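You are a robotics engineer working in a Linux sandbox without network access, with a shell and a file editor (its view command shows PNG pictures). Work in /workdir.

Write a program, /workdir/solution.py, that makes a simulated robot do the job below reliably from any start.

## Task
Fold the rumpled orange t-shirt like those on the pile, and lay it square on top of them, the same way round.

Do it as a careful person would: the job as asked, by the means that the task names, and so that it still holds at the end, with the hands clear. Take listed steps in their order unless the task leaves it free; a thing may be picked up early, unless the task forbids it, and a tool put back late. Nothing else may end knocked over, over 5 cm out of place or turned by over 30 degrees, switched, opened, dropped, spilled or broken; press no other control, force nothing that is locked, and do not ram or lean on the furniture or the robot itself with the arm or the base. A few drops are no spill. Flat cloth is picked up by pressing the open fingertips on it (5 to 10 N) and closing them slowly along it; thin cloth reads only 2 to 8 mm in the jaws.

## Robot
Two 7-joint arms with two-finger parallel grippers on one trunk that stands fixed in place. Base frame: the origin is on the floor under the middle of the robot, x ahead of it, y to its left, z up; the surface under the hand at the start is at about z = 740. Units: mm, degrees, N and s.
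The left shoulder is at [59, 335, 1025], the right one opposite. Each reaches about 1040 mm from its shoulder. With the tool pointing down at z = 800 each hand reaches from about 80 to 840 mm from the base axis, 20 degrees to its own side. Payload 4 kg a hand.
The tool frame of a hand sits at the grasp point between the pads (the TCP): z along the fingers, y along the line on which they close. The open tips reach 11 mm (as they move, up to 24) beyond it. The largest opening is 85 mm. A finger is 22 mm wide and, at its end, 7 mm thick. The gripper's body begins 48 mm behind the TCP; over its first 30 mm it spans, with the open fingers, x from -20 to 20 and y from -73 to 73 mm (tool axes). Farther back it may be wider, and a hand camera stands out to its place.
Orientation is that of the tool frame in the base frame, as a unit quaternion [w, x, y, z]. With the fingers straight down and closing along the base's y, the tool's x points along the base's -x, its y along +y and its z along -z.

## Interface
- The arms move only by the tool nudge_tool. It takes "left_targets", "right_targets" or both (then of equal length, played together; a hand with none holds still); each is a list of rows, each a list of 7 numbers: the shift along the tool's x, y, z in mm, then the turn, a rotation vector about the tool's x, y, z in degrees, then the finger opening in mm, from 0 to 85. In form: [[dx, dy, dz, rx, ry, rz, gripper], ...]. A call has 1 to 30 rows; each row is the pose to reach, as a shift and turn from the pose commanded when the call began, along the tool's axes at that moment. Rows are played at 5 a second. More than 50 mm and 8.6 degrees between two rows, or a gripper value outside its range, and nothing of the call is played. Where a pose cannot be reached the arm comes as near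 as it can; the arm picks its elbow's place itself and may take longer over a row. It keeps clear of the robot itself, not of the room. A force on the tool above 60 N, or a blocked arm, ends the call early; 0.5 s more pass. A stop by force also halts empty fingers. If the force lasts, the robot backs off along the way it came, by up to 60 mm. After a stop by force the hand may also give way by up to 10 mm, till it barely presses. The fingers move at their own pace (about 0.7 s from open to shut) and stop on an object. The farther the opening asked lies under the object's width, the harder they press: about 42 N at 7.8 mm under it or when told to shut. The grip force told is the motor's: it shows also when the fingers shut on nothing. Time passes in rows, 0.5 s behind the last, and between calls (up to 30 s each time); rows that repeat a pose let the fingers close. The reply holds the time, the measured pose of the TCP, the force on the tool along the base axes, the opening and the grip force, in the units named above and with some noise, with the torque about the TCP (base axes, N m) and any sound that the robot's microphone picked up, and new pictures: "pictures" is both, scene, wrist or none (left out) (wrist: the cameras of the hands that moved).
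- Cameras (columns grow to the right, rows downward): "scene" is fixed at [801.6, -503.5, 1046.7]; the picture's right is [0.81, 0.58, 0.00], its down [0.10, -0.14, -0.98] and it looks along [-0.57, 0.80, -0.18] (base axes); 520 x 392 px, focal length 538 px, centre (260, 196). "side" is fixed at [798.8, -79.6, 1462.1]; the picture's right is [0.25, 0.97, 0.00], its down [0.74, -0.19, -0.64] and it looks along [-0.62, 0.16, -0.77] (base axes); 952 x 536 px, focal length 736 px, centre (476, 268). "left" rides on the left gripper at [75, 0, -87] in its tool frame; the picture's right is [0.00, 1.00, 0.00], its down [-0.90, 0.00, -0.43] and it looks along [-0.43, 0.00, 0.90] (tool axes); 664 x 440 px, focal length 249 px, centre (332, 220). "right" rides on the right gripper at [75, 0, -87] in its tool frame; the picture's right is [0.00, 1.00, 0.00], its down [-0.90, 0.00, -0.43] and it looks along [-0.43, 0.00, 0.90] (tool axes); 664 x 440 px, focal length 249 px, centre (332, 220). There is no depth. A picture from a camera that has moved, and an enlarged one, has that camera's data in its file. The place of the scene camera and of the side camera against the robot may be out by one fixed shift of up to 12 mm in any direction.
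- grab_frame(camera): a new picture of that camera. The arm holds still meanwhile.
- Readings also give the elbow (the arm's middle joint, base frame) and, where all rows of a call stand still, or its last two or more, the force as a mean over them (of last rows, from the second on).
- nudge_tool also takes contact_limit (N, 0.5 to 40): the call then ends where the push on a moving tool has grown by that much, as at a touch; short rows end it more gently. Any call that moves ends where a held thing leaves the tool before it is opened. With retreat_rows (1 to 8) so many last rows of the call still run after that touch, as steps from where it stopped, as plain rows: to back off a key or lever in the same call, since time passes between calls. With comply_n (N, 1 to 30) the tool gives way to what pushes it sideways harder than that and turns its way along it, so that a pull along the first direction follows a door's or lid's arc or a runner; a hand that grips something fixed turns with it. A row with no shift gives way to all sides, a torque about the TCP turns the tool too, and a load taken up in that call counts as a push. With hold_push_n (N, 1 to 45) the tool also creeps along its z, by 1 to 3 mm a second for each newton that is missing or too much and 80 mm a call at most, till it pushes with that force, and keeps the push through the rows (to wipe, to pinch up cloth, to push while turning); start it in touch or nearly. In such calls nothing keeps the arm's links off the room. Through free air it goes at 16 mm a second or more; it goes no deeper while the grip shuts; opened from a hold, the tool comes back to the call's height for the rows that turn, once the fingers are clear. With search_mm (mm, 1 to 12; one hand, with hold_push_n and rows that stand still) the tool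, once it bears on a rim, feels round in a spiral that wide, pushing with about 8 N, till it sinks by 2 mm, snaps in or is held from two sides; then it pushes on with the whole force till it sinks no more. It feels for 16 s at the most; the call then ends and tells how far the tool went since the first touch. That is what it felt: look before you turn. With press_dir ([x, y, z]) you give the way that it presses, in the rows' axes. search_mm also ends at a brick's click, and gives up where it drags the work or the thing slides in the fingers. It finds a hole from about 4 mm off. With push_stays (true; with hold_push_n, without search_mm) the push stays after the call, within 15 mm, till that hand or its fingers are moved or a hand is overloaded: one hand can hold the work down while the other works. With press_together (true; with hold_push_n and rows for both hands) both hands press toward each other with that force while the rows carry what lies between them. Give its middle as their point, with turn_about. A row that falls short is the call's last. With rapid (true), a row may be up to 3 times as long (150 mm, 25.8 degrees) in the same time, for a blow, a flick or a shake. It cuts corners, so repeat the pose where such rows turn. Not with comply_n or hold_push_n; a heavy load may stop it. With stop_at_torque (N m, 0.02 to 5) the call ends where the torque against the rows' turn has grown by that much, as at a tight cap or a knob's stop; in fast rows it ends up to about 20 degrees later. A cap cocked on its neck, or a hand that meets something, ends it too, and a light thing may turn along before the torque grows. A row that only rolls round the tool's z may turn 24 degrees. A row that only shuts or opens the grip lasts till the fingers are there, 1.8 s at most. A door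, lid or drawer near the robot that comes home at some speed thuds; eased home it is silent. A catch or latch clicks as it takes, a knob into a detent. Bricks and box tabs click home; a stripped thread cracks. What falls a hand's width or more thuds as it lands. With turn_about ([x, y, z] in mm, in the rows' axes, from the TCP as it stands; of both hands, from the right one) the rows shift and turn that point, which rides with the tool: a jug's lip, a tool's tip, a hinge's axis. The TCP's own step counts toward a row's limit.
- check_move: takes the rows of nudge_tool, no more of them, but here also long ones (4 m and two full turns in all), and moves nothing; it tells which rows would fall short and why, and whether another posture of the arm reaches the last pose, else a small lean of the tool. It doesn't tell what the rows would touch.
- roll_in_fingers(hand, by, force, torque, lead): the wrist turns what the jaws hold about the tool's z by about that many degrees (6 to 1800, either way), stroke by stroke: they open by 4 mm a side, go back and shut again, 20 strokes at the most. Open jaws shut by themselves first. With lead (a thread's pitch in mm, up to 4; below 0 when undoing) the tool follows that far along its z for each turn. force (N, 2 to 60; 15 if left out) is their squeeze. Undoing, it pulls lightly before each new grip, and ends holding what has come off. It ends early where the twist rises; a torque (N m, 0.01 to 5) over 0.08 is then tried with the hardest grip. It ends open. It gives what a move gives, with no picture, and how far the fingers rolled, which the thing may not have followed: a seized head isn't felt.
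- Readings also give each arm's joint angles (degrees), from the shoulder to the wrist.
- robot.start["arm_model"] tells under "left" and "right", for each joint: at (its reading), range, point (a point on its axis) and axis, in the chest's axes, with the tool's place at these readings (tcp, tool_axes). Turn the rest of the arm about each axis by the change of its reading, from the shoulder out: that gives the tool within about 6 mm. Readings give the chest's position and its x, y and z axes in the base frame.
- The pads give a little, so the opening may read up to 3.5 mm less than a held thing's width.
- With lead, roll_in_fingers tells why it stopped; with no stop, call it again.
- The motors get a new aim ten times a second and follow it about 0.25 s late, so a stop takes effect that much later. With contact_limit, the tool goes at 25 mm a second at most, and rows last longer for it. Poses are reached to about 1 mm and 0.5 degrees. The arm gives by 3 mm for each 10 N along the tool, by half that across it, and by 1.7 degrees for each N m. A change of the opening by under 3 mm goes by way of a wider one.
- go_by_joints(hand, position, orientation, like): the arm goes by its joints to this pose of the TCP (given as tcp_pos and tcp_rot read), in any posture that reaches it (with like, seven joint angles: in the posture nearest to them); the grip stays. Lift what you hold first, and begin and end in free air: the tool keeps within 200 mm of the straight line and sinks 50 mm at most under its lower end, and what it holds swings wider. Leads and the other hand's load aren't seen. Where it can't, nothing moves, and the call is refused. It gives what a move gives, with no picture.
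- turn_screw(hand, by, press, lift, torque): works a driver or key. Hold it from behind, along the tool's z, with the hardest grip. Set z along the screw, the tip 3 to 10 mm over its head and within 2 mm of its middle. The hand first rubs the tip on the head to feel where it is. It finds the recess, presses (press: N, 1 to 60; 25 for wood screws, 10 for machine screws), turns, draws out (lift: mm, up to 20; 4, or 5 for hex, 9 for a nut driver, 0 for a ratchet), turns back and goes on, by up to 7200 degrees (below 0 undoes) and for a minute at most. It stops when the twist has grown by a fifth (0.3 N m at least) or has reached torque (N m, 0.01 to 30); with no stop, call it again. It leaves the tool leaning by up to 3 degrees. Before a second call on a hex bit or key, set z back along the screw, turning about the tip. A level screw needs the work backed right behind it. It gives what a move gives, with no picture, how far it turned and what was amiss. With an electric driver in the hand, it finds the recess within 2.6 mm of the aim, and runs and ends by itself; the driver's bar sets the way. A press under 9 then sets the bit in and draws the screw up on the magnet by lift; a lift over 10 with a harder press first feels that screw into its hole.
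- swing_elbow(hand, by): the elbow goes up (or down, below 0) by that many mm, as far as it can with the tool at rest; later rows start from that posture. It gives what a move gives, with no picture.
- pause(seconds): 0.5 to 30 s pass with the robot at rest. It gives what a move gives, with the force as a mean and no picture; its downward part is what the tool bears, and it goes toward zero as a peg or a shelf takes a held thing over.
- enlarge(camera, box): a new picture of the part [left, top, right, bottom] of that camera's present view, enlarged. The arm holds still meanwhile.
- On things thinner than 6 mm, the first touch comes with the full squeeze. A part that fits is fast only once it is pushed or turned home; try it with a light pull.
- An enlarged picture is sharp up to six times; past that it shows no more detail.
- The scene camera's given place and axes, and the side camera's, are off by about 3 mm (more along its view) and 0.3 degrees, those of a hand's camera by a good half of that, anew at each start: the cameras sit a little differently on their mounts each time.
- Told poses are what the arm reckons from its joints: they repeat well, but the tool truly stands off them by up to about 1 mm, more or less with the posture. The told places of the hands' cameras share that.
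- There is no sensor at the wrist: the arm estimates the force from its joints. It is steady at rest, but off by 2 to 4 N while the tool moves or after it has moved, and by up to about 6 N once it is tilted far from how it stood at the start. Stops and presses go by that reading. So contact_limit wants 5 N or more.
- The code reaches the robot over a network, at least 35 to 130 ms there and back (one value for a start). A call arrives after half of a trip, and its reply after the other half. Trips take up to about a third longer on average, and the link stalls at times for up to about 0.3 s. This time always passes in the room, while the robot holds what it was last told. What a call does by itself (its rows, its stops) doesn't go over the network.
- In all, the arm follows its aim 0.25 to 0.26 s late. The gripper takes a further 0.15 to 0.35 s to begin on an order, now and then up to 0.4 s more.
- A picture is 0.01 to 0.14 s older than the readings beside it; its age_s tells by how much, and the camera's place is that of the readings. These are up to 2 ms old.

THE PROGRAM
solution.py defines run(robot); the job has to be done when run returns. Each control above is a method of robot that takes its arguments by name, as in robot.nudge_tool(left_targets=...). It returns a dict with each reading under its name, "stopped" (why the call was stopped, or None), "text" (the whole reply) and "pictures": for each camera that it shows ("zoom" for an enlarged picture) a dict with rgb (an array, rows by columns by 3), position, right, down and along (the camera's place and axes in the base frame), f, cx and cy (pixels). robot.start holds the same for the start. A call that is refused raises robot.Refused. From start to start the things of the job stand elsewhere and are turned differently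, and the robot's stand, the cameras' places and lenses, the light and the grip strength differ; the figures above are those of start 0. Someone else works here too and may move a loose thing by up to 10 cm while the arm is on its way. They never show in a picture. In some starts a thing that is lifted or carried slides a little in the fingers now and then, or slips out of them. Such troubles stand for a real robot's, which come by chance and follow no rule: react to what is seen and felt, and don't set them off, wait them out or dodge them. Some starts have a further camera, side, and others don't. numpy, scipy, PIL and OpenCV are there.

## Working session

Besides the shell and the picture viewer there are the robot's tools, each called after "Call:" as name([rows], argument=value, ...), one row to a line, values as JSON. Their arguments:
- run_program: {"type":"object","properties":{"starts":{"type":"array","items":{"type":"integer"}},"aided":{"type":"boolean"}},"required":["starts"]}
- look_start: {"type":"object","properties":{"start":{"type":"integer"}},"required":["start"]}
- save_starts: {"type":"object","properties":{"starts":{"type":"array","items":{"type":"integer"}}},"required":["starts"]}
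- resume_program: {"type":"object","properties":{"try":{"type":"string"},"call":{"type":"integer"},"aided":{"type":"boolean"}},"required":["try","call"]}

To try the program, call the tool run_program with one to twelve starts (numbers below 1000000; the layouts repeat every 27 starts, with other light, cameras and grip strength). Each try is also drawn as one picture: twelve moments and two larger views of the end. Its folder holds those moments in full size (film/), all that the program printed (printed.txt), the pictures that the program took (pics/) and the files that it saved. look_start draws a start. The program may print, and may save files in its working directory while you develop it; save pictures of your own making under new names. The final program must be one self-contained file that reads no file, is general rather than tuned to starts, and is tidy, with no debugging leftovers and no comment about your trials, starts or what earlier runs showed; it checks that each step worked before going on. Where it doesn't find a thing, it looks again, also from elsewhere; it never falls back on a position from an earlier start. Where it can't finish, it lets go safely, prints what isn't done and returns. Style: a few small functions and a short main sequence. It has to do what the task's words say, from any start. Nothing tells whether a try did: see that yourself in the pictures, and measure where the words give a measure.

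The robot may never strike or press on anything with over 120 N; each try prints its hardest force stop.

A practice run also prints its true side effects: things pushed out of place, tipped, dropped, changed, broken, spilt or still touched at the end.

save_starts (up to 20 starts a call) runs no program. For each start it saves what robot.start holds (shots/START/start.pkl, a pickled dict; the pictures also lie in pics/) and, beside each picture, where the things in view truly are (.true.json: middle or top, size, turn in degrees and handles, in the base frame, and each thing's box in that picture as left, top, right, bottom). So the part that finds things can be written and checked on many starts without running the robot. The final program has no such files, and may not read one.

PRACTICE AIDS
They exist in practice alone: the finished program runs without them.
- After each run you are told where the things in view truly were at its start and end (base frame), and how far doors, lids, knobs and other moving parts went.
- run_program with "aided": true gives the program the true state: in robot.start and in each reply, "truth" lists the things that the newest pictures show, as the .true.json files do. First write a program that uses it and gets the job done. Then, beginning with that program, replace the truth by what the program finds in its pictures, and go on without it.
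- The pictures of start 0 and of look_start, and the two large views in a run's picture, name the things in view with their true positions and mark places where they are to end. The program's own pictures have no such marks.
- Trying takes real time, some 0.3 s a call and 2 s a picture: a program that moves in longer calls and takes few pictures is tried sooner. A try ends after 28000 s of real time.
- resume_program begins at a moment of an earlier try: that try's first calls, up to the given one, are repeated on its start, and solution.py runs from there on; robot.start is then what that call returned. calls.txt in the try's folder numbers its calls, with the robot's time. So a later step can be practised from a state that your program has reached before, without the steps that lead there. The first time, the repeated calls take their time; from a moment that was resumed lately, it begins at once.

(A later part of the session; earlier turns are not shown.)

```bash
cd /workdir && cmp solution.py solution_v58.py && echo same && wc -l solution.py && sed -n 1,330p solution.py
```

```text
same
858 solution.py
"""Spread out a rumpled t-shirt, fold it like those on the pile and lay it on top of them.

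Lengths are in mm and angles in degrees. A hand's place is that of its shut fingertips; its
tilt is a vector in the table's plane that tells which way the fingers lean, and how far.
"""
from dataclasses import dataclass
from itertools import product

import cv2
import numpy as np
from scipy import ndimage
from scipy.spatial.transform import Rotation

HANDS = ("left", "right")
SIDE = {"left": 1, "right": -1}
TABLE = 740.0
TIP = 24.0                              # from the TCP to the shut fingertips
SHOULDER = {hand: np.array([59.0, 335.0 * SIDE[hand], 1025.0]) for hand in HANDS}
UPPER_ARM, FOREARM, HAND = 420.0, 314.0, 334.0
EASY_POSTURE = [0, 15, -25, 55, 10, 100, -30]
FIELDS = {"xy": slice(0, 2), "z": 2, "yaw": 3, "tilt": slice(4, 6), "grip": 6}

BODY_WIDTH, BODY_LENGTH = 334.0, 472.0  # of the flat shirt, without its sleeves
SWING = np.linspace(0, 1, 9)[1:]        # the stages of a swing over a crease
ATTEMPTS, LAYS = 4, 16

CELL = 2.0                              # size of a cell in the top view of the table
GRID = np.stack(np.mgrid[100:1000:CELL, -900:1000:CELL], -1)


class Setback(Exception):
    """A step did not work."""


class Missed(Setback):
    """A step did not work, but left the shirt fit for another go at it."""


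def unit(v):
    return np.asarray(v, float) / max(np.linalg.norm(v), 1e-9)


def distance(a, b):
    return np.linalg.norm(np.subtract(a, b), axis=-1)


def direction(angle):
    return np.array([np.cos(np.radians(angle)), np.sin(np.radians(angle))])


def heading(v):
    return np.degrees(np.arctan2(v[1], v[0]))


def wrapped(angle):
    return (angle + 180) % 360 - 180


@dataclass
class Frame:
    """Axes on the table: the first at `angle` from the base's x, the second to the left of it."""
    origin: np.ndarray
    angle: float

    @property
    def axes(self):
        return np.array([direction(self.angle), direction(self.angle + 90)])

    def at(self, ahead, left=0.0):
        return self.origin + np.array([ahead, left]) @ self.axes

    def local(self, points):
        return (points - self.origin) @ self.axes.T

    def turned(self, angle):
        return Frame(self.origin, self.angle + angle)


# ---------------------------------------------------------------- moving the arms

def waypoint(pose):
    return {field: pose[part] for field, part in FIELDS.items()}


def nearer_hand(place):
    return "left" if place[1] > 0 else "right"


def leaning(tilt):
    return Rotation.from_rotvec([tilt[1], -tilt[0], 0], degrees=True)


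def orientation(pose):
    """At yaw 0 the fingers close along y and the hand's camera is on the far side."""
    return leaning(pose[4:6]) * Rotation.from_euler("xz", [180, pose[3]], degrees=True)


def strain(tip, tilt):
    """1 if the arm is too short for a tip (from its shoulder) at this tilt, -1 if cramped, else 0."""
    lean = np.radians(np.linalg.norm(tilt))
    fingers = np.append(unit(tilt) * np.sin(lean), -np.cos(lean))
    wrist = tip - HAND * fingers
    span, out = np.linalg.norm(wrist), unit(wrist[:2])
    if not 275 < span < 708 + 16 * np.sin(lean):
        return 1 if span > 275 else -1
    forearm = np.arcsin(wrist[2] / span) - np.arccos((span ** 2 + FOREARM ** 2 - UPPER_ARM ** 2) / (2 * span * FOREARM))
    bend = np.degrees(forearm - np.arctan2(fingers[:2] @ out, -fingers[2])) + 90
    sideways = np.degrees(abs(fingers[:2] @ [-out[1], out[0]]))
    return 1 if np.hypot(bend, sideways / 2) > 105 else -1 if bend + sideways < 18 else 0


def within_reach(hand, pose, along=None):
    """The pose, leant (along a given line, if that helps) as little as the arm needs to reach it."""
    tip, tilt = pose[:3] - SHOULDER[hand], pose[4:6].copy()
    tip *= min(1, 1052 / np.linalg.norm(tip))
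    pointing = unit(tip[:2]) * np.degrees(np.arccos(-unit(tip)[2]))
    easier = unit(pointing - tilt)
    if along is not None and abs(easier @ along) > 0.7 and np.linalg.norm(tip[:2]) < 860:
        easier = along * np.sign(easier @ along)
    for _ in range(int(2 * distance(pointing, tilt))):
        if not (way := strain(tip, tilt)):
            break
        tilt += 0.5 * way * easier
    return np.array([*(SHOULDER[hand] + tip), pose[3], *tilt, pose[6]])


def in_steps(starts, ends, step, turn):
    """Poses for each hand from its start to its end, at most `step` and `turn` apart."""
    count = int(max(distance(starts[h][:3], ends[h][:3]) for h in ends) / step) + 1
    while True:
        poses = {h: [within_reach(h, p) for p in np.linspace(starts[h], ends[h], count + 1)[1:]] for h in ends}
        widest = max(np.degrees((orientation(a).inv() * orientation(b)).magnitude())
                     for h in ends for a, b in zip([starts[h]] + poses[h], poses[h]))
        if widest <= turn or count > 60:
            return poses
        count = int(count * widest / turn) + 1


class Arms:
    """Both arms. A pose is the array x, y, z, yaw, tilt (two numbers), grip."""

    def __init__(self, robot):
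        self.robot = robot
        self.reading = robot.start
        self.grip = {h: min(85.0, robot.start[h + "_gripper_width"]) for h in HANDS}
        self.yaw = {h: 0.0 for h in HANDS}

    def call(self, tool, **arguments):
        try:
            self.reading = getattr(self.robot, tool)(**arguments)
        except self.robot.Refused as refusal:
            raise Setback(f"a move was refused: {refusal}")
        if self.reading["stopped"] and "contact_limit" not in arguments:
            raise Setback(f"a move was stopped: {self.reading['stopped']}")

    def tool(self, hand):
        turn = Rotation.from_quat(np.roll(self.reading[hand + "_tcp_rot"], -1))
        return np.array(self.reading[hand + "_tcp_pos"], float), turn

    def pose(self, hand):
        tcp, turn = self.tool(hand)
        fingers = turn.apply([0, 0, 1])
        tilt = unit(fingers[:2]) * np.degrees(np.arccos(min(1.0, -fingers[2])))
        yaw = heading((leaning(tilt).inv() * turn).apply([1, 0, 0]))
        yaw = self.yaw[hand] + wrapped(yaw - self.yaw[hand])
        return np.array([*(tcp + TIP * fingers), yaw, *tilt, self.grip[hand]])

    def place(self, hand):
        return self.pose(hand)[:2]

    def holding(self, least=1.2):
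        return [h for h in HANDS if self.grip[h] == 0 and self.reading[h + "_gripper_width"] > least]

    def rows(self, hand, poses):
        tcp, turn = self.tool(hand)
        return [[*turn.inv().apply(p[:3] - orientation(p).apply([0, 0, TIP]) - tcp).tolist(),
                 *(turn.inv() * orientation(p)).as_rotvec(degrees=True).tolist(), float(p[6])] for p in poses]

    def move(self, ways, step=44, **options):
        """Move the hands together through waypoints, each a dict of the FIELDS that change."""
        now = {h: self.pose(h) for h in ways}
        path = {h: [] for h in ways}
        for index in range(max(map(len, ways.values()))):
            goal = {h: now[h].copy() for h in ways}
            for hand, way in ways.items():
                for field, value in way[min(index, len(way) - 1)].items():
                    goal[hand][FIELDS[field]] = value
                goal[hand] = within_reach(hand, goal[hand])
            for hand, poses in in_steps(now, goal, step, 22 if options.get("rapid") else 8).items():
                path[hand] += poses
            now = goal
        for first in range(0, max(map(len, path.values())), 30):
            part = {h: path[h][first:first + 30] for h in ways}
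            for hand in ways:
                self.yaw[hand], self.grip[hand] = part[hand][-1][[3, 6]]
            self.call("nudge_tool", **{h + "_targets": self.rows(h, part[h]) for h in ways}, **options)
            if self.reading["stopped"]:
                return
            if "hold_push_n" not in options and any(distance(part[h][-1][:3], self.pose(h)[:3]) > 20 for h in ways):
                raise Setback("an arm fell short of its aim")

    def rise_to(self, goals):
        """Take empty hands up clear of everything, and then to their waypoints."""
        self.move({h: [dict(z=max(TABLE + 220, self.pose(h)[2])), goals[h]] for h in goals}, step=80, rapid=True)

    def unwind(self, hand, pose):
        """Go to a pose in free air by the joints, into an easy posture."""
        pose = within_reach(hand, pose)
        turn, self.yaw[hand] = orientation(pose), pose[3]
        self.call("go_by_joints", hand=hand, position=(pose[:3] - turn.apply([0, 0, TIP])).tolist(),
                  orientation=np.roll(turn.as_quat(), 1).tolist(), like=EASY_POSTURE)

    def is_wound_up(self, hand):
        return np.abs(np.subtract(self.reading[hand + "_joint angles"], EASY_POSTURE))[:5].max() > 60

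    def picture(self, hand):
        return self.robot.grab_frame(camera=hand)["pictures"][hand]


# ---------------------------------------------------------------- seeing

def colours_at(picture, places, z):
    """What a hand camera shows of a grid of places at height z; NaN where they are hidden."""
    rays = np.dstack([places, np.full(places.shape[:2], z)]) - picture["position"]
    depth = np.maximum(rays @ picture["along"], 1.0)
    right, down = rays @ picture["right"] / depth, rays @ picture["down"] / depth
    column, row = (np.float32(picture[c] + picture["f"] * v - 0.5) for c, v in (("cx", right), ("cy", down)))
    smooth = cv2.GaussianBlur(np.float32(picture["rgb"]) + 1, (0, 0), 0.7)
    colours = cv2.remap(smooth, column, row, cv2.INTER_LINEAR, borderValue=[np.nan] * 3)
    behind_fingers = (down > 0.09) & (abs(right) > 0.3) & (abs(right) < 0.36 + 1.6 * down)
    colours[behind_fingers | (down > 0.52)] = np.nan
    return colours


def redness(view):
    return (view[..., 0] - view[..., 1]) / view.sum(-1)


def top_view(picture, z):
    """The GRID at height z, in colours relative to the table's."""
    view = colours_at(picture, GRID, z)
    below = view[(abs(GRID - [600, picture["position"][1]]) < [250, 600]).all(-1) & np.isfinite(view[..., 0])]
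    return view / np.median(below[redness(below) <= np.percentile(redness(below), 60)], 0)


def disc(radius):
    return cv2.getStructuringElement(cv2.MORPH_ELLIPSE, (2 * int(radius / CELL) + 1,) * 2)


def morph(mask, operation, radius):
    return cv2.morphologyEx(np.uint8(mask), operation, disc(radius)) > 0


def cloth_and_print(pictures, z):
    """Masks of the orange cloth that all pictures agree on, and of the white print on it."""
    views = np.array([top_view(picture, z) for picture in pictures])
    seen = np.array([ndimage.binary_fill_holes(morph(redness(view) > 0.14, cv2.MORPH_CLOSE, 8)) for view in views])
    cloth = morph(seen.any(0) & (seen | np.isnan(views[..., 0])).all(0), cv2.MORPH_OPEN, 6)
    return cloth, (views[..., 2] > 0.9).any(0) & morph(cloth, cv2.MORPH_ERODE, 8)


def area(mask):
    return mask.sum() * CELL ** 2


def convex_hull(mask):
    corners = cv2.convexHull(cv2.findNonZero(np.uint8(mask)))
    return cv2.fillConvexPoly(np.zeros(mask.shape, np.uint8), corners, 1) > 0


def outline(mask):
    contour = max(cv2.findContours(np.uint8(mask), cv2.RETR_EXTERNAL, cv2.CHAIN_APPROX_NONE)[0], key=len)
    return GRID[contour[:, 0, 1], contour[:, 0, 0]]


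@dataclass
class Packet(Frame):
    """A folded shirt. The origin is its middle and the first axis points to its collar."""
    size: np.ndarray
    collar_end: float                   # its width near the collar
    fullness: float                     # the share of its bounding box that it fills
    jut: float                          # how far anything sticks out of its rectangle
    emblem: np.ndarray                  # where its print is, if that shows

    def covers(self, points, margin):
        return (abs(self.local(points)) < self.size / 2 + margin).all(-1)

    def is_like(self, pile, slack):
        """Whether it is square, face up and of the pile's size. A fresh fold is puffier and measures a bit more."""
        square = self.fullness > 0.82 and self.jut < 12 + slack
        return square and self.emblem is not None and abs(self.size - (13, 9) - pile.size).max() < 18 + slack


def extents(mask, frame, stations):
    """How far the mask reaches along the frame's first axis, at stations on its second."""
    ahead, left = frame.local(GRID[mask]).T
    return np.array([ahead[abs(left - station) < 3].max(initial=-50) for station in stations])


def find_emblem(printed, frame):
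    """The middle of the part of the print that is nearest to the collar; None if no print shows."""
    if area(printed) < 500:
        return None
    ahead = frame.local(GRID[printed])[:, 0]
    return GRID[printed][ahead > np.percentile(ahead, 97) - 60].mean(0)


def fit_packet(mask, printed):
    """The rectangle that fits the mask. The chest print lies at the end away from the collar."""
    middle, box, angle = cv2.minAreaRect(np.float32(outline(mask)))
    collar = middle - GRID[mask & printed].mean(0) if (mask & printed).any() else [1, 0]
    frame = Frame(np.array(middle), wrapped(angle + 90 * np.round((heading(collar) - angle) / 90)))
    mask = mask | (convex_hull(mask) & (frame.local(GRID)[..., 0] < -70))   # white letters may reach the fold
    stations = np.linspace(-0.35, 0.35, 25) * min(box)
    for _ in range(2):
        sides = np.array([extents(mask, frame.turned(turn), stations) for turn in (0, 180, 90, -90)])
        frame = frame.turned(-np.degrees(np.polyfit(stations, sides.mean(0), 1)[0]))
    top, bottom, left, right = np.percentile(sides, 75, axis=1)
    frame.origin, size = frame.at((top - bottom) / 2, (left - right) / 2), np.array([top + bottom, left + right])
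    fullness, jut = area(mask) / np.prod(np.add(box, CELL)), (abs(frame.local(outline(mask))) - size / 2).max()
    collar_end = sides[2, 0] + sides[3, -1]
    return Packet(frame.origin, frame.angle, size, collar_end, fullness, jut, find_emblem(mask & printed, frame))


def find_packets(cloth, printed):
    """A rectangle fitted to each lump of cloth; lumps that barely touch are told apart."""
    cores, count = ndimage.label(ndimage.distance_transform_edt(cloth) * CELL > 50)
    gap, nearest = ndimage.distance_transform_edt(cores == 0, return_indices=True)
    lumps = cores[tuple(nearest)] * (cloth & (gap * CELL < 80))
    return [fit_packet(lumps == k, printed) for k in range(1, count + 1)]
```

```bash
cd /workdir && sed -n 330,860p solution.py
```

```text
    return [fit_packet(lumps == k, printed) for k in range(1, count + 1)]


def near_edge(views, cloth):
    """The x of the table's near edge: the last long step in brightness before the cloth."""
    grey = np.log(np.hstack([view.sum(-1)[:, abs(GRID[0, :, 1]) < 300] for view in views]))
    steps = abs(np.ma.median(np.ma.masked_invalid(grey[6:] - grey[:-6]), axis=1)).filled(0)
    xs, first_cloth = GRID[3:-3, 0, 0], GRID[cloth][:, 0].min()
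    found = xs[(steps > 0.08) & (xs < first_cloth - 15)]
    return found.max() if len(found) else first_cloth - 15


def free_lane(views, edge, cloth, pile):
    """Right and left bound of the widest stretch of table with nothing but the shirt on it."""
    contrast = np.fmax.reduce([abs(view - np.roll(view, 4, axis)).max(-1) for view in views for axis in (0, 1)])
    taken = ((contrast > 0.25) & ~morph(cloth, cv2.MORPH_DILATE, 60)) | pile.covers(GRID, 5)
    xs, ys = GRID[:, 0, 0], GRID[0, :, 1]
    free = (taken[(xs > edge + 25) & (xs < edge + 550)].sum(0) < 4) & (abs(ys) < 650)
    lanes, _ = ndimage.label(free)
    return ys[lanes == 1 + np.argmax(np.bincount(lanes)[1:])][[0, -1]]


def find_corners(shirt):
    """Places just inside the corners of the outline."""
    kernel = np.float32(disc(44)) / disc(44).sum()
    rim = outline(shirt)
    cells = tuple(np.int32((rim - GRID[0, 0]) / CELL).T)
    sharpness = ndimage.gaussian_filter1d(0.5 - cv2.filter2D(np.float32(shirt), -1, kernel)[cells], 3, mode="wrap")
    peaks = (sharpness == ndimage.maximum_filter1d(sharpness, 31, mode="wrap")) & (sharpness > 0.03)
    return np.array([inside(shirt, corner, 18) for corner in rim[peaks]])


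def inside(shirt, corner, depth):
    points = GRID[shirt]
    return corner + depth * unit(points[distance(points, corner) < 40].mean(0) - corner)


def find_hem(shirt):
    """The end of the outline most like a hem: how well it fits, and its frame, facing the collar."""
    points, depth = GRID[::2, ::2][shirt[::2, ::2]], 170

    def fit(angle):
        frame = Frame(np.zeros(2), angle)
        ahead, left = frame.local(points).T
        start = np.percentile(ahead, 1) - 3
        left = left[ahead < start + depth]
        common = (abs(left - left.mean()) < BODY_WIDTH / 2).sum()
        both = len(left) + BODY_WIDTH * depth / (2 * CELL) ** 2 - common
        return common / both, Frame(frame.at(start, left.mean()), angle)
    return max(map(fit, range(-180, 180, 2)), key=lambda found: found[0])


def farthest(points, toward):
    if not len(points):
        raise Setback("a part of the shirt is not where it should be")
    return points[np.argmax(points @ toward)]


def flat_frame(shirt, hem):
    """Frame from the neck toward the hem if the body lies flat and whole, else None."""
    rim = hem.local(outline(shirt))
    neck = [farthest(rim[abs(rim[:, 1] - 60 * side) < 60], [1, 0]) for side in (1, -1)]
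    origin = hem.at(*np.mean(neck, 0))
    frame = Frame(origin, heading(hem.at(85) - origin))
    ahead, left = np.moveaxis(frame.local(GRID), -1, 0)
    shoulders = np.interp(abs(left), [0, 35, 55, 145, 262], [26, 20, 0, 47, 88])
    body = (ahead > shoulders + 14) & (ahead < BODY_LENGTH - 30) & (abs(left) < 145)
    bounds = (ahead > shoulders - 25) & (ahead < BODY_LENGTH + 20) & (abs(left) < np.where(ahead < 240, 290, 185))
    missing, stray = area(body & ~shirt), area(shirt & ~bounds)
    whole = missing < 600 and stray < 600 and abs(distance(*neck) - 110) < 35
    return frame if whole and abs(distance(origin, hem.origin) - BODY_LENGTH) < 22 else None


# ---------------------------------------------------------------- the workplace

class Bench:
    """What is known of the table: the pile, the free place to work on, and the shirt as last seen."""

    def __init__(self, arms):
        self.arms = arms
        self.middle = np.array([540.0, 50.0])
        self.pile = self.pile_top = self.shirt = self.printed = None
        self.carried_to_pile = False
        self.misses = 0

    def viewpoint(self, hand, y):
        return np.array([self.middle[0] - 70, y + 160 * SIDE[hand], TABLE + 490, 0, 14, 0, 85])

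    def aside(self, hand):
        """The waypoint at which an idle hand is out of the other's way."""
        y = SIDE[hand] * max(380, 540 + SIDE[hand] * self.middle[1])
        return dict(xy=(450, y), z=TABLE + 440, yaw=0, tilt=(0, 0))

    def reach(self, hand, **goal):
        self.arms.rise_to({h: goal if h == hand else self.aside(h) for h in HANDS})

    def feel(self, hand, place, yaw, start):
        """Lower the open fingertips gently till they bear, and ease them off again; returns the height felt."""
        self.reach(hand, xy=place, z=start + 90, yaw=yaw, tilt=(0, 0), grip=60)
        self.arms.move({hand: [dict(z=start)]})
        self.arms.move({hand: [dict(z=TABLE)]}, step=4.5, contact_limit=5)
        level = self.arms.pose(hand)[2] + 5
        self.arms.move({hand: [dict(z=level + 40)]}, contact_limit=30)
        return level

    def pictures(self, y):
        """Raise both hands over the line y and take a picture with each."""
        poses = {h: self.viewpoint(h, y) for h in HANDS}
        self.arms.rise_to({h: waypoint(poses[h]) for h in HANDS})
        for hand in filter(self.arms.is_wound_up, HANDS):
            self.arms.unwind(hand, poses[hand])
        return [self.arms.picture(hand) for hand in HANDS]

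    def survey(self):
        """Find the pile and choose where to spread the shirt."""
        for hand in HANDS:
            self.arms.unwind(hand, self.viewpoint(hand, 50 + 60 * SIDE[hand]))
        for y in (120, 300, -200):
            pictures = self.pictures(y)
            cloth, printed = cloth_and_print(pictures, TABLE + 25)
            folded = [p for p in find_packets(cloth, printed) if p.fullness > 0.85 and p.size.min() > 150]
            if folded:
                break
        else:
            raise Setback("no pile of folded shirts was found")
        self.pile = max(folded, key=lambda packet: packet.fullness)
        self.pile_top = self.feel(nearer_hand(self.pile.origin), self.pile.origin, 0, TABLE + 130)
        pictures = self.pictures(0)
        views = [top_view(picture, TABLE) for picture in pictures]
        cloth = morph(cloth_and_print(pictures, TABLE)[0], cv2.MORPH_OPEN, 20)
        edge = near_edge(views, cloth)
        right, left = free_lane(views, edge, cloth, self.pile)
        spare = max(0.0, (left - right) / 2 - 330)
        self.middle = np.array([max(edge + 20, 280) + BODY_LENGTH / 2,
                                np.clip(0, (left + right) / 2 - spare, (left + right) / 2 + spare)])

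    def look(self, height=6):
        """Find the loose shirt and its print, and follow the pile if that has been moved."""
        for y in (self.middle[1], self.pile.origin[1] - 100, self.middle[1] - 150):
            pictures = self.pictures(y)
            for packet in find_packets(*cloth_and_print(pictures, TABLE + 25)):
                same_size = distance(packet.size, self.pile.size) < 20
                if same_size and packet.fullness > 0.85 and distance(packet.origin, self.pile.origin) < 130:
                    self.pile.origin, self.pile.angle = packet.origin, packet.angle
            cloth, printed = cloth_and_print(pictures, TABLE + height)
            lumps, _ = ndimage.label(morph(cloth & ~self.pile.covers(GRID, 15), cv2.MORPH_OPEN, 6))
            self.shirt = lumps == 1 + np.argmax(np.bincount(lumps.ravel(), minlength=2)[1:])
            self.printed = printed & self.shirt
            if area(self.shirt) > 20000:
                return
        raise Setback("the shirt was not found")

    def look_down_on(self, place, z):
        """Measure the folded shirt near a place from straight above, with its rim at height z."""
        hand = nearer_hand(place)
        self.reach(hand, xy=place - (80, 0), z=TABLE + 400, yaw=0, tilt=(10, 0), grip=85)
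        picture = self.arms.picture(hand)
        found = [p for p in find_packets(*cloth_and_print([picture], z)) if distance(p.origin, place) < 130]
        if not found:
            raise Setback("a folded shirt is no longer where it was")
        return found[0]


# ---------------------------------------------------------------- handling cloth

def pinch(bench, places, yaws, bite=36, follow=(0, 0)):
    """Press the open fingertips on the cloth and shut them; a hand without a place stands aside.

    After each miss the fingers take a wider bite.
    """
    arms, opening = bench.arms, bite + 10 * min(bench.misses, 3)
    above, touching = {h: bench.aside(h) for h in HANDS}, {}
    for hand, place in places.items():
        floor = bench.pile_top + 10 if bench.pile.covers(place, 30) else TABLE
        tilt = within_reach(hand, np.array([*place, floor, 0, 0, 0, 0]), along=direction(yaws[hand]))[4:6]
        above[hand], touching[hand] = (dict(xy=place - np.radians(tilt) * up, z=floor + up + np.linalg.norm(tilt) / 6,
                                            yaw=yaws[hand], tilt=tilt, grip=opening) for up in (100, 8))
    arms.move({h: [above[h]] for h in HANDS}, step=70, rapid=True)
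    arms.move({h: [touching[h]] for h in places})
    arms.move({h: [{}] * 3 + [dict(xy=arms.place(h) + np.multiply(follow, (opening - g) / 2), grip=g) for g in (18, 0)]
               for h in places}, hold_push_n=7)
    bench.misses = bench.misses + 1 if len(arms.holding()) < len(places) else 0
    if bench.misses:
        raise Missed("the fingers shut on nothing")


def let_go(arms, away=(0, 0)):
    """Open the shut hands and draw them off, up and by `away`. Returns the places where they let go."""
    places = {h: arms.place(h) for h in HANDS if arms.grip[h] == 0}
    if places:
        arms.move({h: [dict(grip=32)] for h in places})
        arms.move({h: [dict(xy=places[h] + away, z=arms.pose(h)[2] + up) for up in (35, 78)] for h in places})
    return list(places.values())


def abreast(frame, width, stations):
    """Waypoints for the hands side by side, through (ahead, height) stations of a frame."""
    return {h: [dict(xy=frame.at(ahead, SIDE[h] * width / 2), z=TABLE + up, yaw=frame.angle, tilt=(0, 0))
                for ahead, up in stations] for h in HANDS}


def stretch(arms, most):
    """Draw the hands apart till the cloth between them is taut; returns how far apart they are."""
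    left, right = (arms.place(h) for h in HANDS)
    arms.move({h: [dict(xy=(left + right + SIDE[h] * most * unit(left - right)) / 2)] for h in HANDS},
              step=10, contact_limit=5)
    if len(arms.holding()) < 2:
        raise Setback("the shirt slipped from a hand")
    return distance(*(arms.place(h) for h in HANDS))


def lift_and_lay(bench, left, right, angle, travel):
    """Hang the shirt from two places, stretch it and trail it onto the table.

    The hands turn till they are abreast at `angle`, and lay it going ahead (travel 1) or back (-1).
    Returns the places where they let go.
    """
    arms = bench.arms
    start, width = wrapped(heading(left - right) - 90), distance(left, right)
    pinch(bench, dict(left=left, right=right), dict(left=start, right=start))
    ways = {h: [] for h in HANDS}
    for share, up in ((0, 80), (0.3, 200), (0.55, 300), (0.8, 400), (1, 490)):
        frame = Frame((left + right) / 2 * (1 - share) + bench.middle * share, start + (angle - start) * share)
        for hand, way in abreast(frame, min(width - 25, 450), [(0, up)]).items():
            ways[hand] += way
    arms.move(ways)
    width = stretch(arms, 560) - 6
    stations = [(-285, 470), (-220, 390), (100, 70), (210, 60 if angle else 25)]
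    arms.move(abreast(frame, min(width, 500), [(travel * ahead, up) for ahead, up in stations]))
    return let_go(arms)


def trail(bench, hand, side):
    """Hang the shirt from one hand and trail it aslant over the table, toward the left (1) or right (-1)."""
    line = Frame(bench.middle, 90 - 47 * SIDE[nearer_hand(bench.middle)])
    bench.arms.move({hand: [dict(z=max(TABLE + 200, bench.arms.pose(hand)[2]))] + [
        dict(xy=line.at(side * ahead), z=TABLE + up, yaw=0, tilt=(0, 0))
        for ahead, up in ((0, 610), (-260, 615), (-255, 570), (170, 125), (265, 30))]})
    return let_go(bench.arms)


def put_down(bench):
    """After a setback: lay whatever is still held on the free table, let go and lift the hands.

    Returns the places where they let go.
    """
    arms, places = bench.arms, []
    for carry in (True, True, False):
        hands = [h for h in arms.holding() if carry and arms.pose(h)[2] > TABLE + 35]
        try:
            if len(hands) == 2:
                width = distance(*(arms.place(h) for h in HANDS)) - 10
                arms.move(abreast(Frame(bench.middle, 0), width, [(0, 300), (-100, 30)]))
            elif hands:
                idle, = set(HANDS) - set(hands)
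                arms.move({idle: [dict(grip=32, z=max(arms.pose(idle)[2], TABLE + 200)), bench.aside(idle)]})
                places = trail(bench, hands[0], SIDE[hands[0]])
            places += let_go(arms)
            arms.rise_to({h: {} for h in HANDS})
            break
        except Setback as setback:
            print("While putting the shirt down:", setback)
    return places


# ---------------------------------------------------------------- the steps of the job

def hang_by_a_tip(bench, held):
    """Hang the shirt from the corner that sticks out farthest, and lay it out long."""
    hand, middle, corners = nearer_hand(bench.middle), GRID[bench.shirt].mean(0), find_corners(bench.shirt)
    sticking_out = np.min([distance(corners, place) for place in held or [middle]], axis=0)
    place = corners[np.argmax(sticking_out * (distance(corners, SHOULDER[hand][:2]) < 880))]
    pinch(bench, {hand: place}, {hand: heading(place - middle) % 180 - 90})
    return trail(bench, hand, np.sign(place[1] - middle[1]))


def lay_by_corners(bench, held):
    """Lay the shirt by the corner that hung lowest and the held one that is farthest from it.

    From a sleeve, the hem's other side hangs lowest; from these two, the other sleeve.
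    """
    corners = find_corners(bench.shirt)
    down = unit(GRID[bench.shirt].mean(0) - held[0]) if len(held) == 1 else [1, 0]
    lowest = farthest(corners, down)
    partner = max(held, key=lambda place: distance(place, lowest))
    right, left = sorted([lowest, corners[np.argmin(distance(corners, partner))]], key=lambda place: place[1])
    if distance(left, right) < 200:
        return hang_by_a_tip(bench, held)
    return lift_and_lay(bench, left, right, angle=0, travel=-1)


def lay_by_sleeves(bench, hem):
    """Lay an open shirt by its sleeves, so that its hem falls straight."""
    rim = outline(bench.shirt)
    rim = rim[abs(hem.local(rim)[:, 0] - hem.local(rim)[:, 0].max() + 90) < 20]
    sleeves = [inside(bench.shirt, farthest(rim, side * hem.axes[1]), 16) for side in (1, -1)]
    right, left = sorted(sleeves, key=lambda place: place[1])
    return lift_and_lay(bench, left, right, angle=0, travel=-1)


def lay_by_hem(bench, hem, face_up):
    """Lay the shirt face down, collar first, by its hem; a half turn is made in two goes."""
    rim = outline(bench.shirt)
    rim = rim[hem.local(rim)[:, 0] < 100]
    corners = [inside(bench.shirt, farthest(rim, direction(hem.angle + turn)), 19) for turn in (-135, 135)]
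    left, right = corners[::-1] if face_up else corners
    if abs(wrapped(heading(left - right) - 90)) < 108:
        return lift_and_lay(bench, left, right, angle=0, travel=1)
    return lift_and_lay(bench, right, left, angle=-90 * np.sign(bench.middle[1] or 1), travel=1)


def spread_out(bench):
    """Lift and lay the shirt till it lies flat, face down, its collar toward the robot."""
    held, done = [], []
    for _ in range(LAYS):
        bench.look()
        fit, hem = find_hem(bench.shirt)
        is_open = fit > 0.87 and area(bench.shirt) > 0.86 * BODY_WIDTH * BODY_LENGTH
        face_up = area(bench.printed) > 500 if is_open else abs(hem.angle) < 90
        in_place = is_open and not face_up and abs(hem.angle) > 165
        if in_place and fit > 0.965 and (frame := flat_frame(bench.shirt, hem)):
            return frame
        try:
            if in_place and done[-1:] == ["hem"]:
                step, held = "sleeves", lay_by_sleeves(bench, hem)
            elif is_open or (fit > 0.87 and done[-1:] != ["hem"]):
                step, held = "hem", lay_by_hem(bench, hem, face_up)
            elif "tip" in done[-2:] and done[-1] != "hem":
                step, held = "corners", lay_by_corners(bench, held)
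            else:
                step, held = "tip", hang_by_a_tip(bench, held)
            done.append(step)
        except Setback as setback:
            print("While spreading the shirt:", setback)
            was_lifted = any(bench.arms.pose(h)[2] > TABLE + 35 for h in bench.arms.holding())
            held = put_down(bench)
            held, done = (held, ["tip"]) if was_lifted and len(held) == 1 else ([], [])
    raise Setback("the shirt would not lie flat")


def fold_over(arms, shifts, heights, lean):
    """Swing each holding hand through the heights to a place that is its shift away, and let go."""
    starts, toward = {h: arms.pose(h) for h in shifts}, unit(sum(shifts.values()))
    try:
        arms.move({h: [dict(xy=start[:2] + shifts[h] * (1 - np.cos(np.pi * t)) / 2, z=TABLE + up,
                            tilt=start[4:6] - toward * lean * t) for t, up in zip(SWING, heights)]
                   for h, start in starts.items()}, step=30)
    except Setback as slip:
        arms.move({h: [dict(xy=start[:2], z=TABLE + 25, tilt=start[4:6]) if h in arms.holding()
                       else dict(z=TABLE + 110)] for h, start in starts.items()}, step=30)
        raise Missed(slip)
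    let_go(arms, away=28 * toward)


def sweep_inward(arms, hand, frame, side, half):
    """Brush over a folded side from its crease, so that the sleeve and loose cloth lie down inward."""
    arms.move({hand: [dict(xy=frame.at(ahead, side * (half + out)), z=TABLE + up, tilt=(0, 0),
                           yaw=frame.angle + 90 * SIDE[hand])
                      for ahead, length, low in ((125, 85, 18), (310, 62, 21))
                      for out, up in ((30, 90), (30, 28), (-12, low), (-length, low), (-length - 10, 90))]}, step=25)


def fold_flap(bench, frame, side, part):
    """Fold the left (1) or right (-1) side onto the back by its "hem", "flank" or "sleeve", if that sticks out."""
    arms, half, outward = bench.arms, bench.pile.size[1] / 2 - 3, frame.turned(90 * side)
    inward = -direction(outward.angle + side * (-5 if part == "sleeve" else 5))

    def handle():
        rim = frame.local(outline(bench.shirt)) * (1, side)
        if part == "sleeve":
            return farthest(rim[rim[:, 0] < BODY_LENGTH / 2], (-0.25, 1))
        above_hem = farthest(rim, (1, 1))[0] - rim[:, 0]
        return farthest(rim[(above_hem > 26) & (above_hem < (34 if part == "hem" else 200))], (0, 1))
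    ahead, edge = handle()
    if edge > half + 20:
        place = frame.at(ahead, side * (edge - 11))
        hand = nearer_hand(place)
        pinch(bench, {hand: place}, {hand: frame.angle}, follow=inward)
        flap = max(outward.local(arms.place(hand))[0] - half, 20)
        fold_over(arms, {hand: 2 * flap * inward}, 6 + 16 * SWING + 0.85 * flap * np.sin(np.pi * SWING), lean=30)
        if part == "sleeve":
            sweep_inward(arms, hand, frame, side, half)
        bench.look()
    if handle()[1] > half + 20:
        raise Missed("a side did not stay folded")


def fold_in_half(bench, frame):
    """Take the shoulders by their creases and roll them over onto the hem, low, so the sleeves stay in."""
    points, places = frame.local(GRID[bench.shirt]), {}
    neck, hem = points[:, 0].min(), extents(bench.shirt, frame, (-70, 70)).mean()
    edges = {h: extents(bench.shirt, frame.turned(90 * SIDE[h]), -SIDE[h] * (neck + np.arange(48, 440, 10)))
             for h in HANDS}
    if max(map(np.ptp, edges.values())) > 40 or abs(hem - neck - BODY_LENGTH) > 25:
        raise Setback("the sides are not folded straight")
    for hand in HANDS:
        lane = SIDE[hand] * (edges[hand][0] - 12)
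        places[hand] = frame.at(farthest(points[abs(points[:, 1] - lane) < 4], (-1, 0))[0] + 17, lane)
    pinch(bench, places, {h: frame.angle + 90 * SIDE[h] for h in HANDS}, bite=42)
    middle = (edges["left"] - edges["right"]) / 2
    shifts = {h: np.array([neck + hem - 35 - 2 * frame.local(bench.arms.place(h))[0],
                           middle[-1] - middle[0] + 5 * SIDE[h]]) @ frame.axes for h in HANDS}
    fold_over(bench.arms, shifts, (35, 55, 62, 72, 90, 92, 58, 28), lean=15)
    bench.look(height=15)
    smooth(bench, fit_packet(bench.shirt, bench.printed), TABLE, gap=15)


def by_the_sides(packet, stations):
    """Waypoints at both sides of a packet, from (ahead, half spacing, z, lean, grip).

    The fingers close from above and below. They point inward, and as much ahead as the reach asks.
    A hand that has to lean more stays higher, for the sake of its lower finger.
    """
    ways = {hand: [] for hand in HANDS}
    for hand, side in SIDE.items():
        corner = np.append(packet.at(80, 70 * side), TABLE + 20) - SHOULDER[hand]
        yaws = packet.angle + side * np.arange(15, 50, 2)
        yaw = next((yaw for yaw in yaws if strain(1.02 * corner, 44 * direction(yaw - 90 * side)) < 1), yaws[-5])
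        for ahead, half, z, lean, grip in stations:
            pose = np.array([*packet.at(ahead, half * side), z, yaw, *lean * direction(yaw - 90 * side), grip])
            pose[2] += (0.2 + grip / 150) * distance(within_reach(hand, pose)[4:6], pose[4:6])
            ways[hand].append(waypoint(pose))
    return ways


def lay_on_pile(bench, slack):
    """Slide a finger under each side of the packet by its open end, hang it and trail it onto the pile.

    Returns the packet as it lay on the table.
    """
    arms, top = bench.arms, bench.pile_top
    pile = bench.pile = bench.look_down_on(bench.pile.origin, top - 5)
    packet = bench.look_down_on(GRID[bench.shirt].mean(0), TABLE + 12)
    if not packet.is_like(pile, slack):
        raise Setback("the folded shirt is not like those on the pile")
    hold, half = packet.size[0] / 2 - 44, packet.collar_end / 2 - 7
    arms.move(by_the_sides(packet, [(hold, half + 50, TABLE + 250, 30, 60), (hold, half, TABLE + 110, 44, 60),
                                    (hold, half, TABLE + 40, 44, 60)]))
    arms.move(by_the_sides(packet, [(hold, half - inward, TABLE + 18, 44, 60) for inward in (0, 0, 42)]), step=8)
    arms.move(by_the_sides(packet, [(hold - 4, half - 32, TABLE + 16, 44, grip) for grip in (30, 0)]))
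    if len(arms.holding(least=4)) < 2:
        draw_out(arms, packet, hold, half - 28, TABLE)
        raise Missed("the folded shirt was not caught")
    half -= 28
    arms.move(by_the_sides(packet, [(hold + ahead, half, z, 48, 0) for ahead, z in (
        (-10, TABLE + 70), (-70, TABLE + 180), (-150, top + 240))]), step=30)
    bench.carried_to_pile = True
    arms.move(by_the_sides(pile, [(hold - 215, half, top + up, 48, 0) for up in (240, 215)]), step=30)
    arms.move(by_the_sides(pile, [(hold + ahead, half, top + up, 48, 0)
                                  for ahead, up in ((-170, 160), (-60, 60), (-4, 28))]), step=20)
    draw_out(arms, pile, hold, half, top)
    return packet


def draw_out(arms, packet, hold, half, floor):
    """Let go of a packet's sides and slide the lower fingers out from under it."""
    arms.move({h: [dict(grip=30)] for h in HANDS})
    arms.move(by_the_sides(packet, [(hold - 20, half + 55, floor + 40, 48, 30),
                                    (hold - 40, half + 70, floor + 130, 44, 30)]), step=20)


def smooth(bench, packet, floor, gap):
    """Feel how high a folded shirt is and pat it down; its collar is first brushed out from a gap above that."""
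    hand, (end, edge) = nearer_hand(packet.origin), packet.size / 2

    def pats(*stations):
        return [[(ahead, side * (edge - 55), up) for up in (55, 0, 0, 55)] for side in (1, -1) for ahead in stations]
    level = bench.feel(hand, packet.at(30 - end, edge - 55), packet.angle, floor + 40)
    brush = [(end - back, 0, up) for back, up in ((102, 55), (92, gap), (15, gap), (0, 55))]
    for stroke in pats(30 - end, -35, 10)[1:] + [brush] + pats(end - 70, end - 32):
        bench.arms.move({hand: [dict(xy=packet.at(ahead, left), z=level + up) for ahead, left, up in stroke]})


def check_pile(bench, packet):
    """The outline shows what hangs over the pile, the print whether the shirt has slid back from an edge."""
    pile, stacked = bench.pile, bench.look_down_on(bench.pile.origin, bench.pile_top + 15)
    overhang = abs(pile.local(stacked.origin)) + (stacked.size - pile.size) / 2
    if (not stacked.is_like(pile, slack=2) or overhang.max() > 20 or abs(wrapped(stacked.angle - pile.angle)) > 7
            or distance(pile.local(stacked.emblem), packet.local(packet.emblem)) > 22):
        raise Setback("the shirt does not lie square on the pile")


def take_off_pile(bench):
    """Put the shirt back on the table, if it was left on the pile."""
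    try:
        bench.look()
    except Setback:
        hand = nearer_hand(bench.pile.origin)
        pinch(bench, {hand: bench.pile.at(40)}, {hand: 0})
        trail(bench, hand, SIDE[hand])
    bench.carried_to_pile = False


def fold_and_stack(bench, slack):
    if bench.carried_to_pile:
        take_off_pile(bench)
    frame = spread_out(bench)
    for lower_part, side in product(("hem", "flank"), (-1, 1)):     # the second round tucks in what sprang back
        insist(fold_flap, bench, frame, side, lower_part)
        insist(fold_flap, bench, frame, side, "sleeve")
    insist(fold_in_half, bench, frame)
    packet = insist(lay_on_pile, bench, slack)
    smooth(bench, bench.pile, bench.pile_top, gap=24)
    check_pile(bench, packet)


def insist(step, bench, *arguments):
    """Do a step; where it misses, look again and have another go."""
    for _ in range(3):
        try:
            return step(bench, *arguments)
        except Missed as miss:
            print("Trying again:", miss)
            let_go(bench.arms)
            bench.look()
    raise Setback("the same step missed three times")


def run(robot):
    bench = Bench(Arms(robot))
    for attempt in range(ATTEMPTS):
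        try:
            if bench.shirt is None:
                bench.survey()
            return fold_and_stack(bench, slack=3 * attempt)
        except Setback as setback:
            print("Setback:", setback)
            put_down(bench)
    print("Not done: the shirt does not lie neatly folded on the pile.")
```

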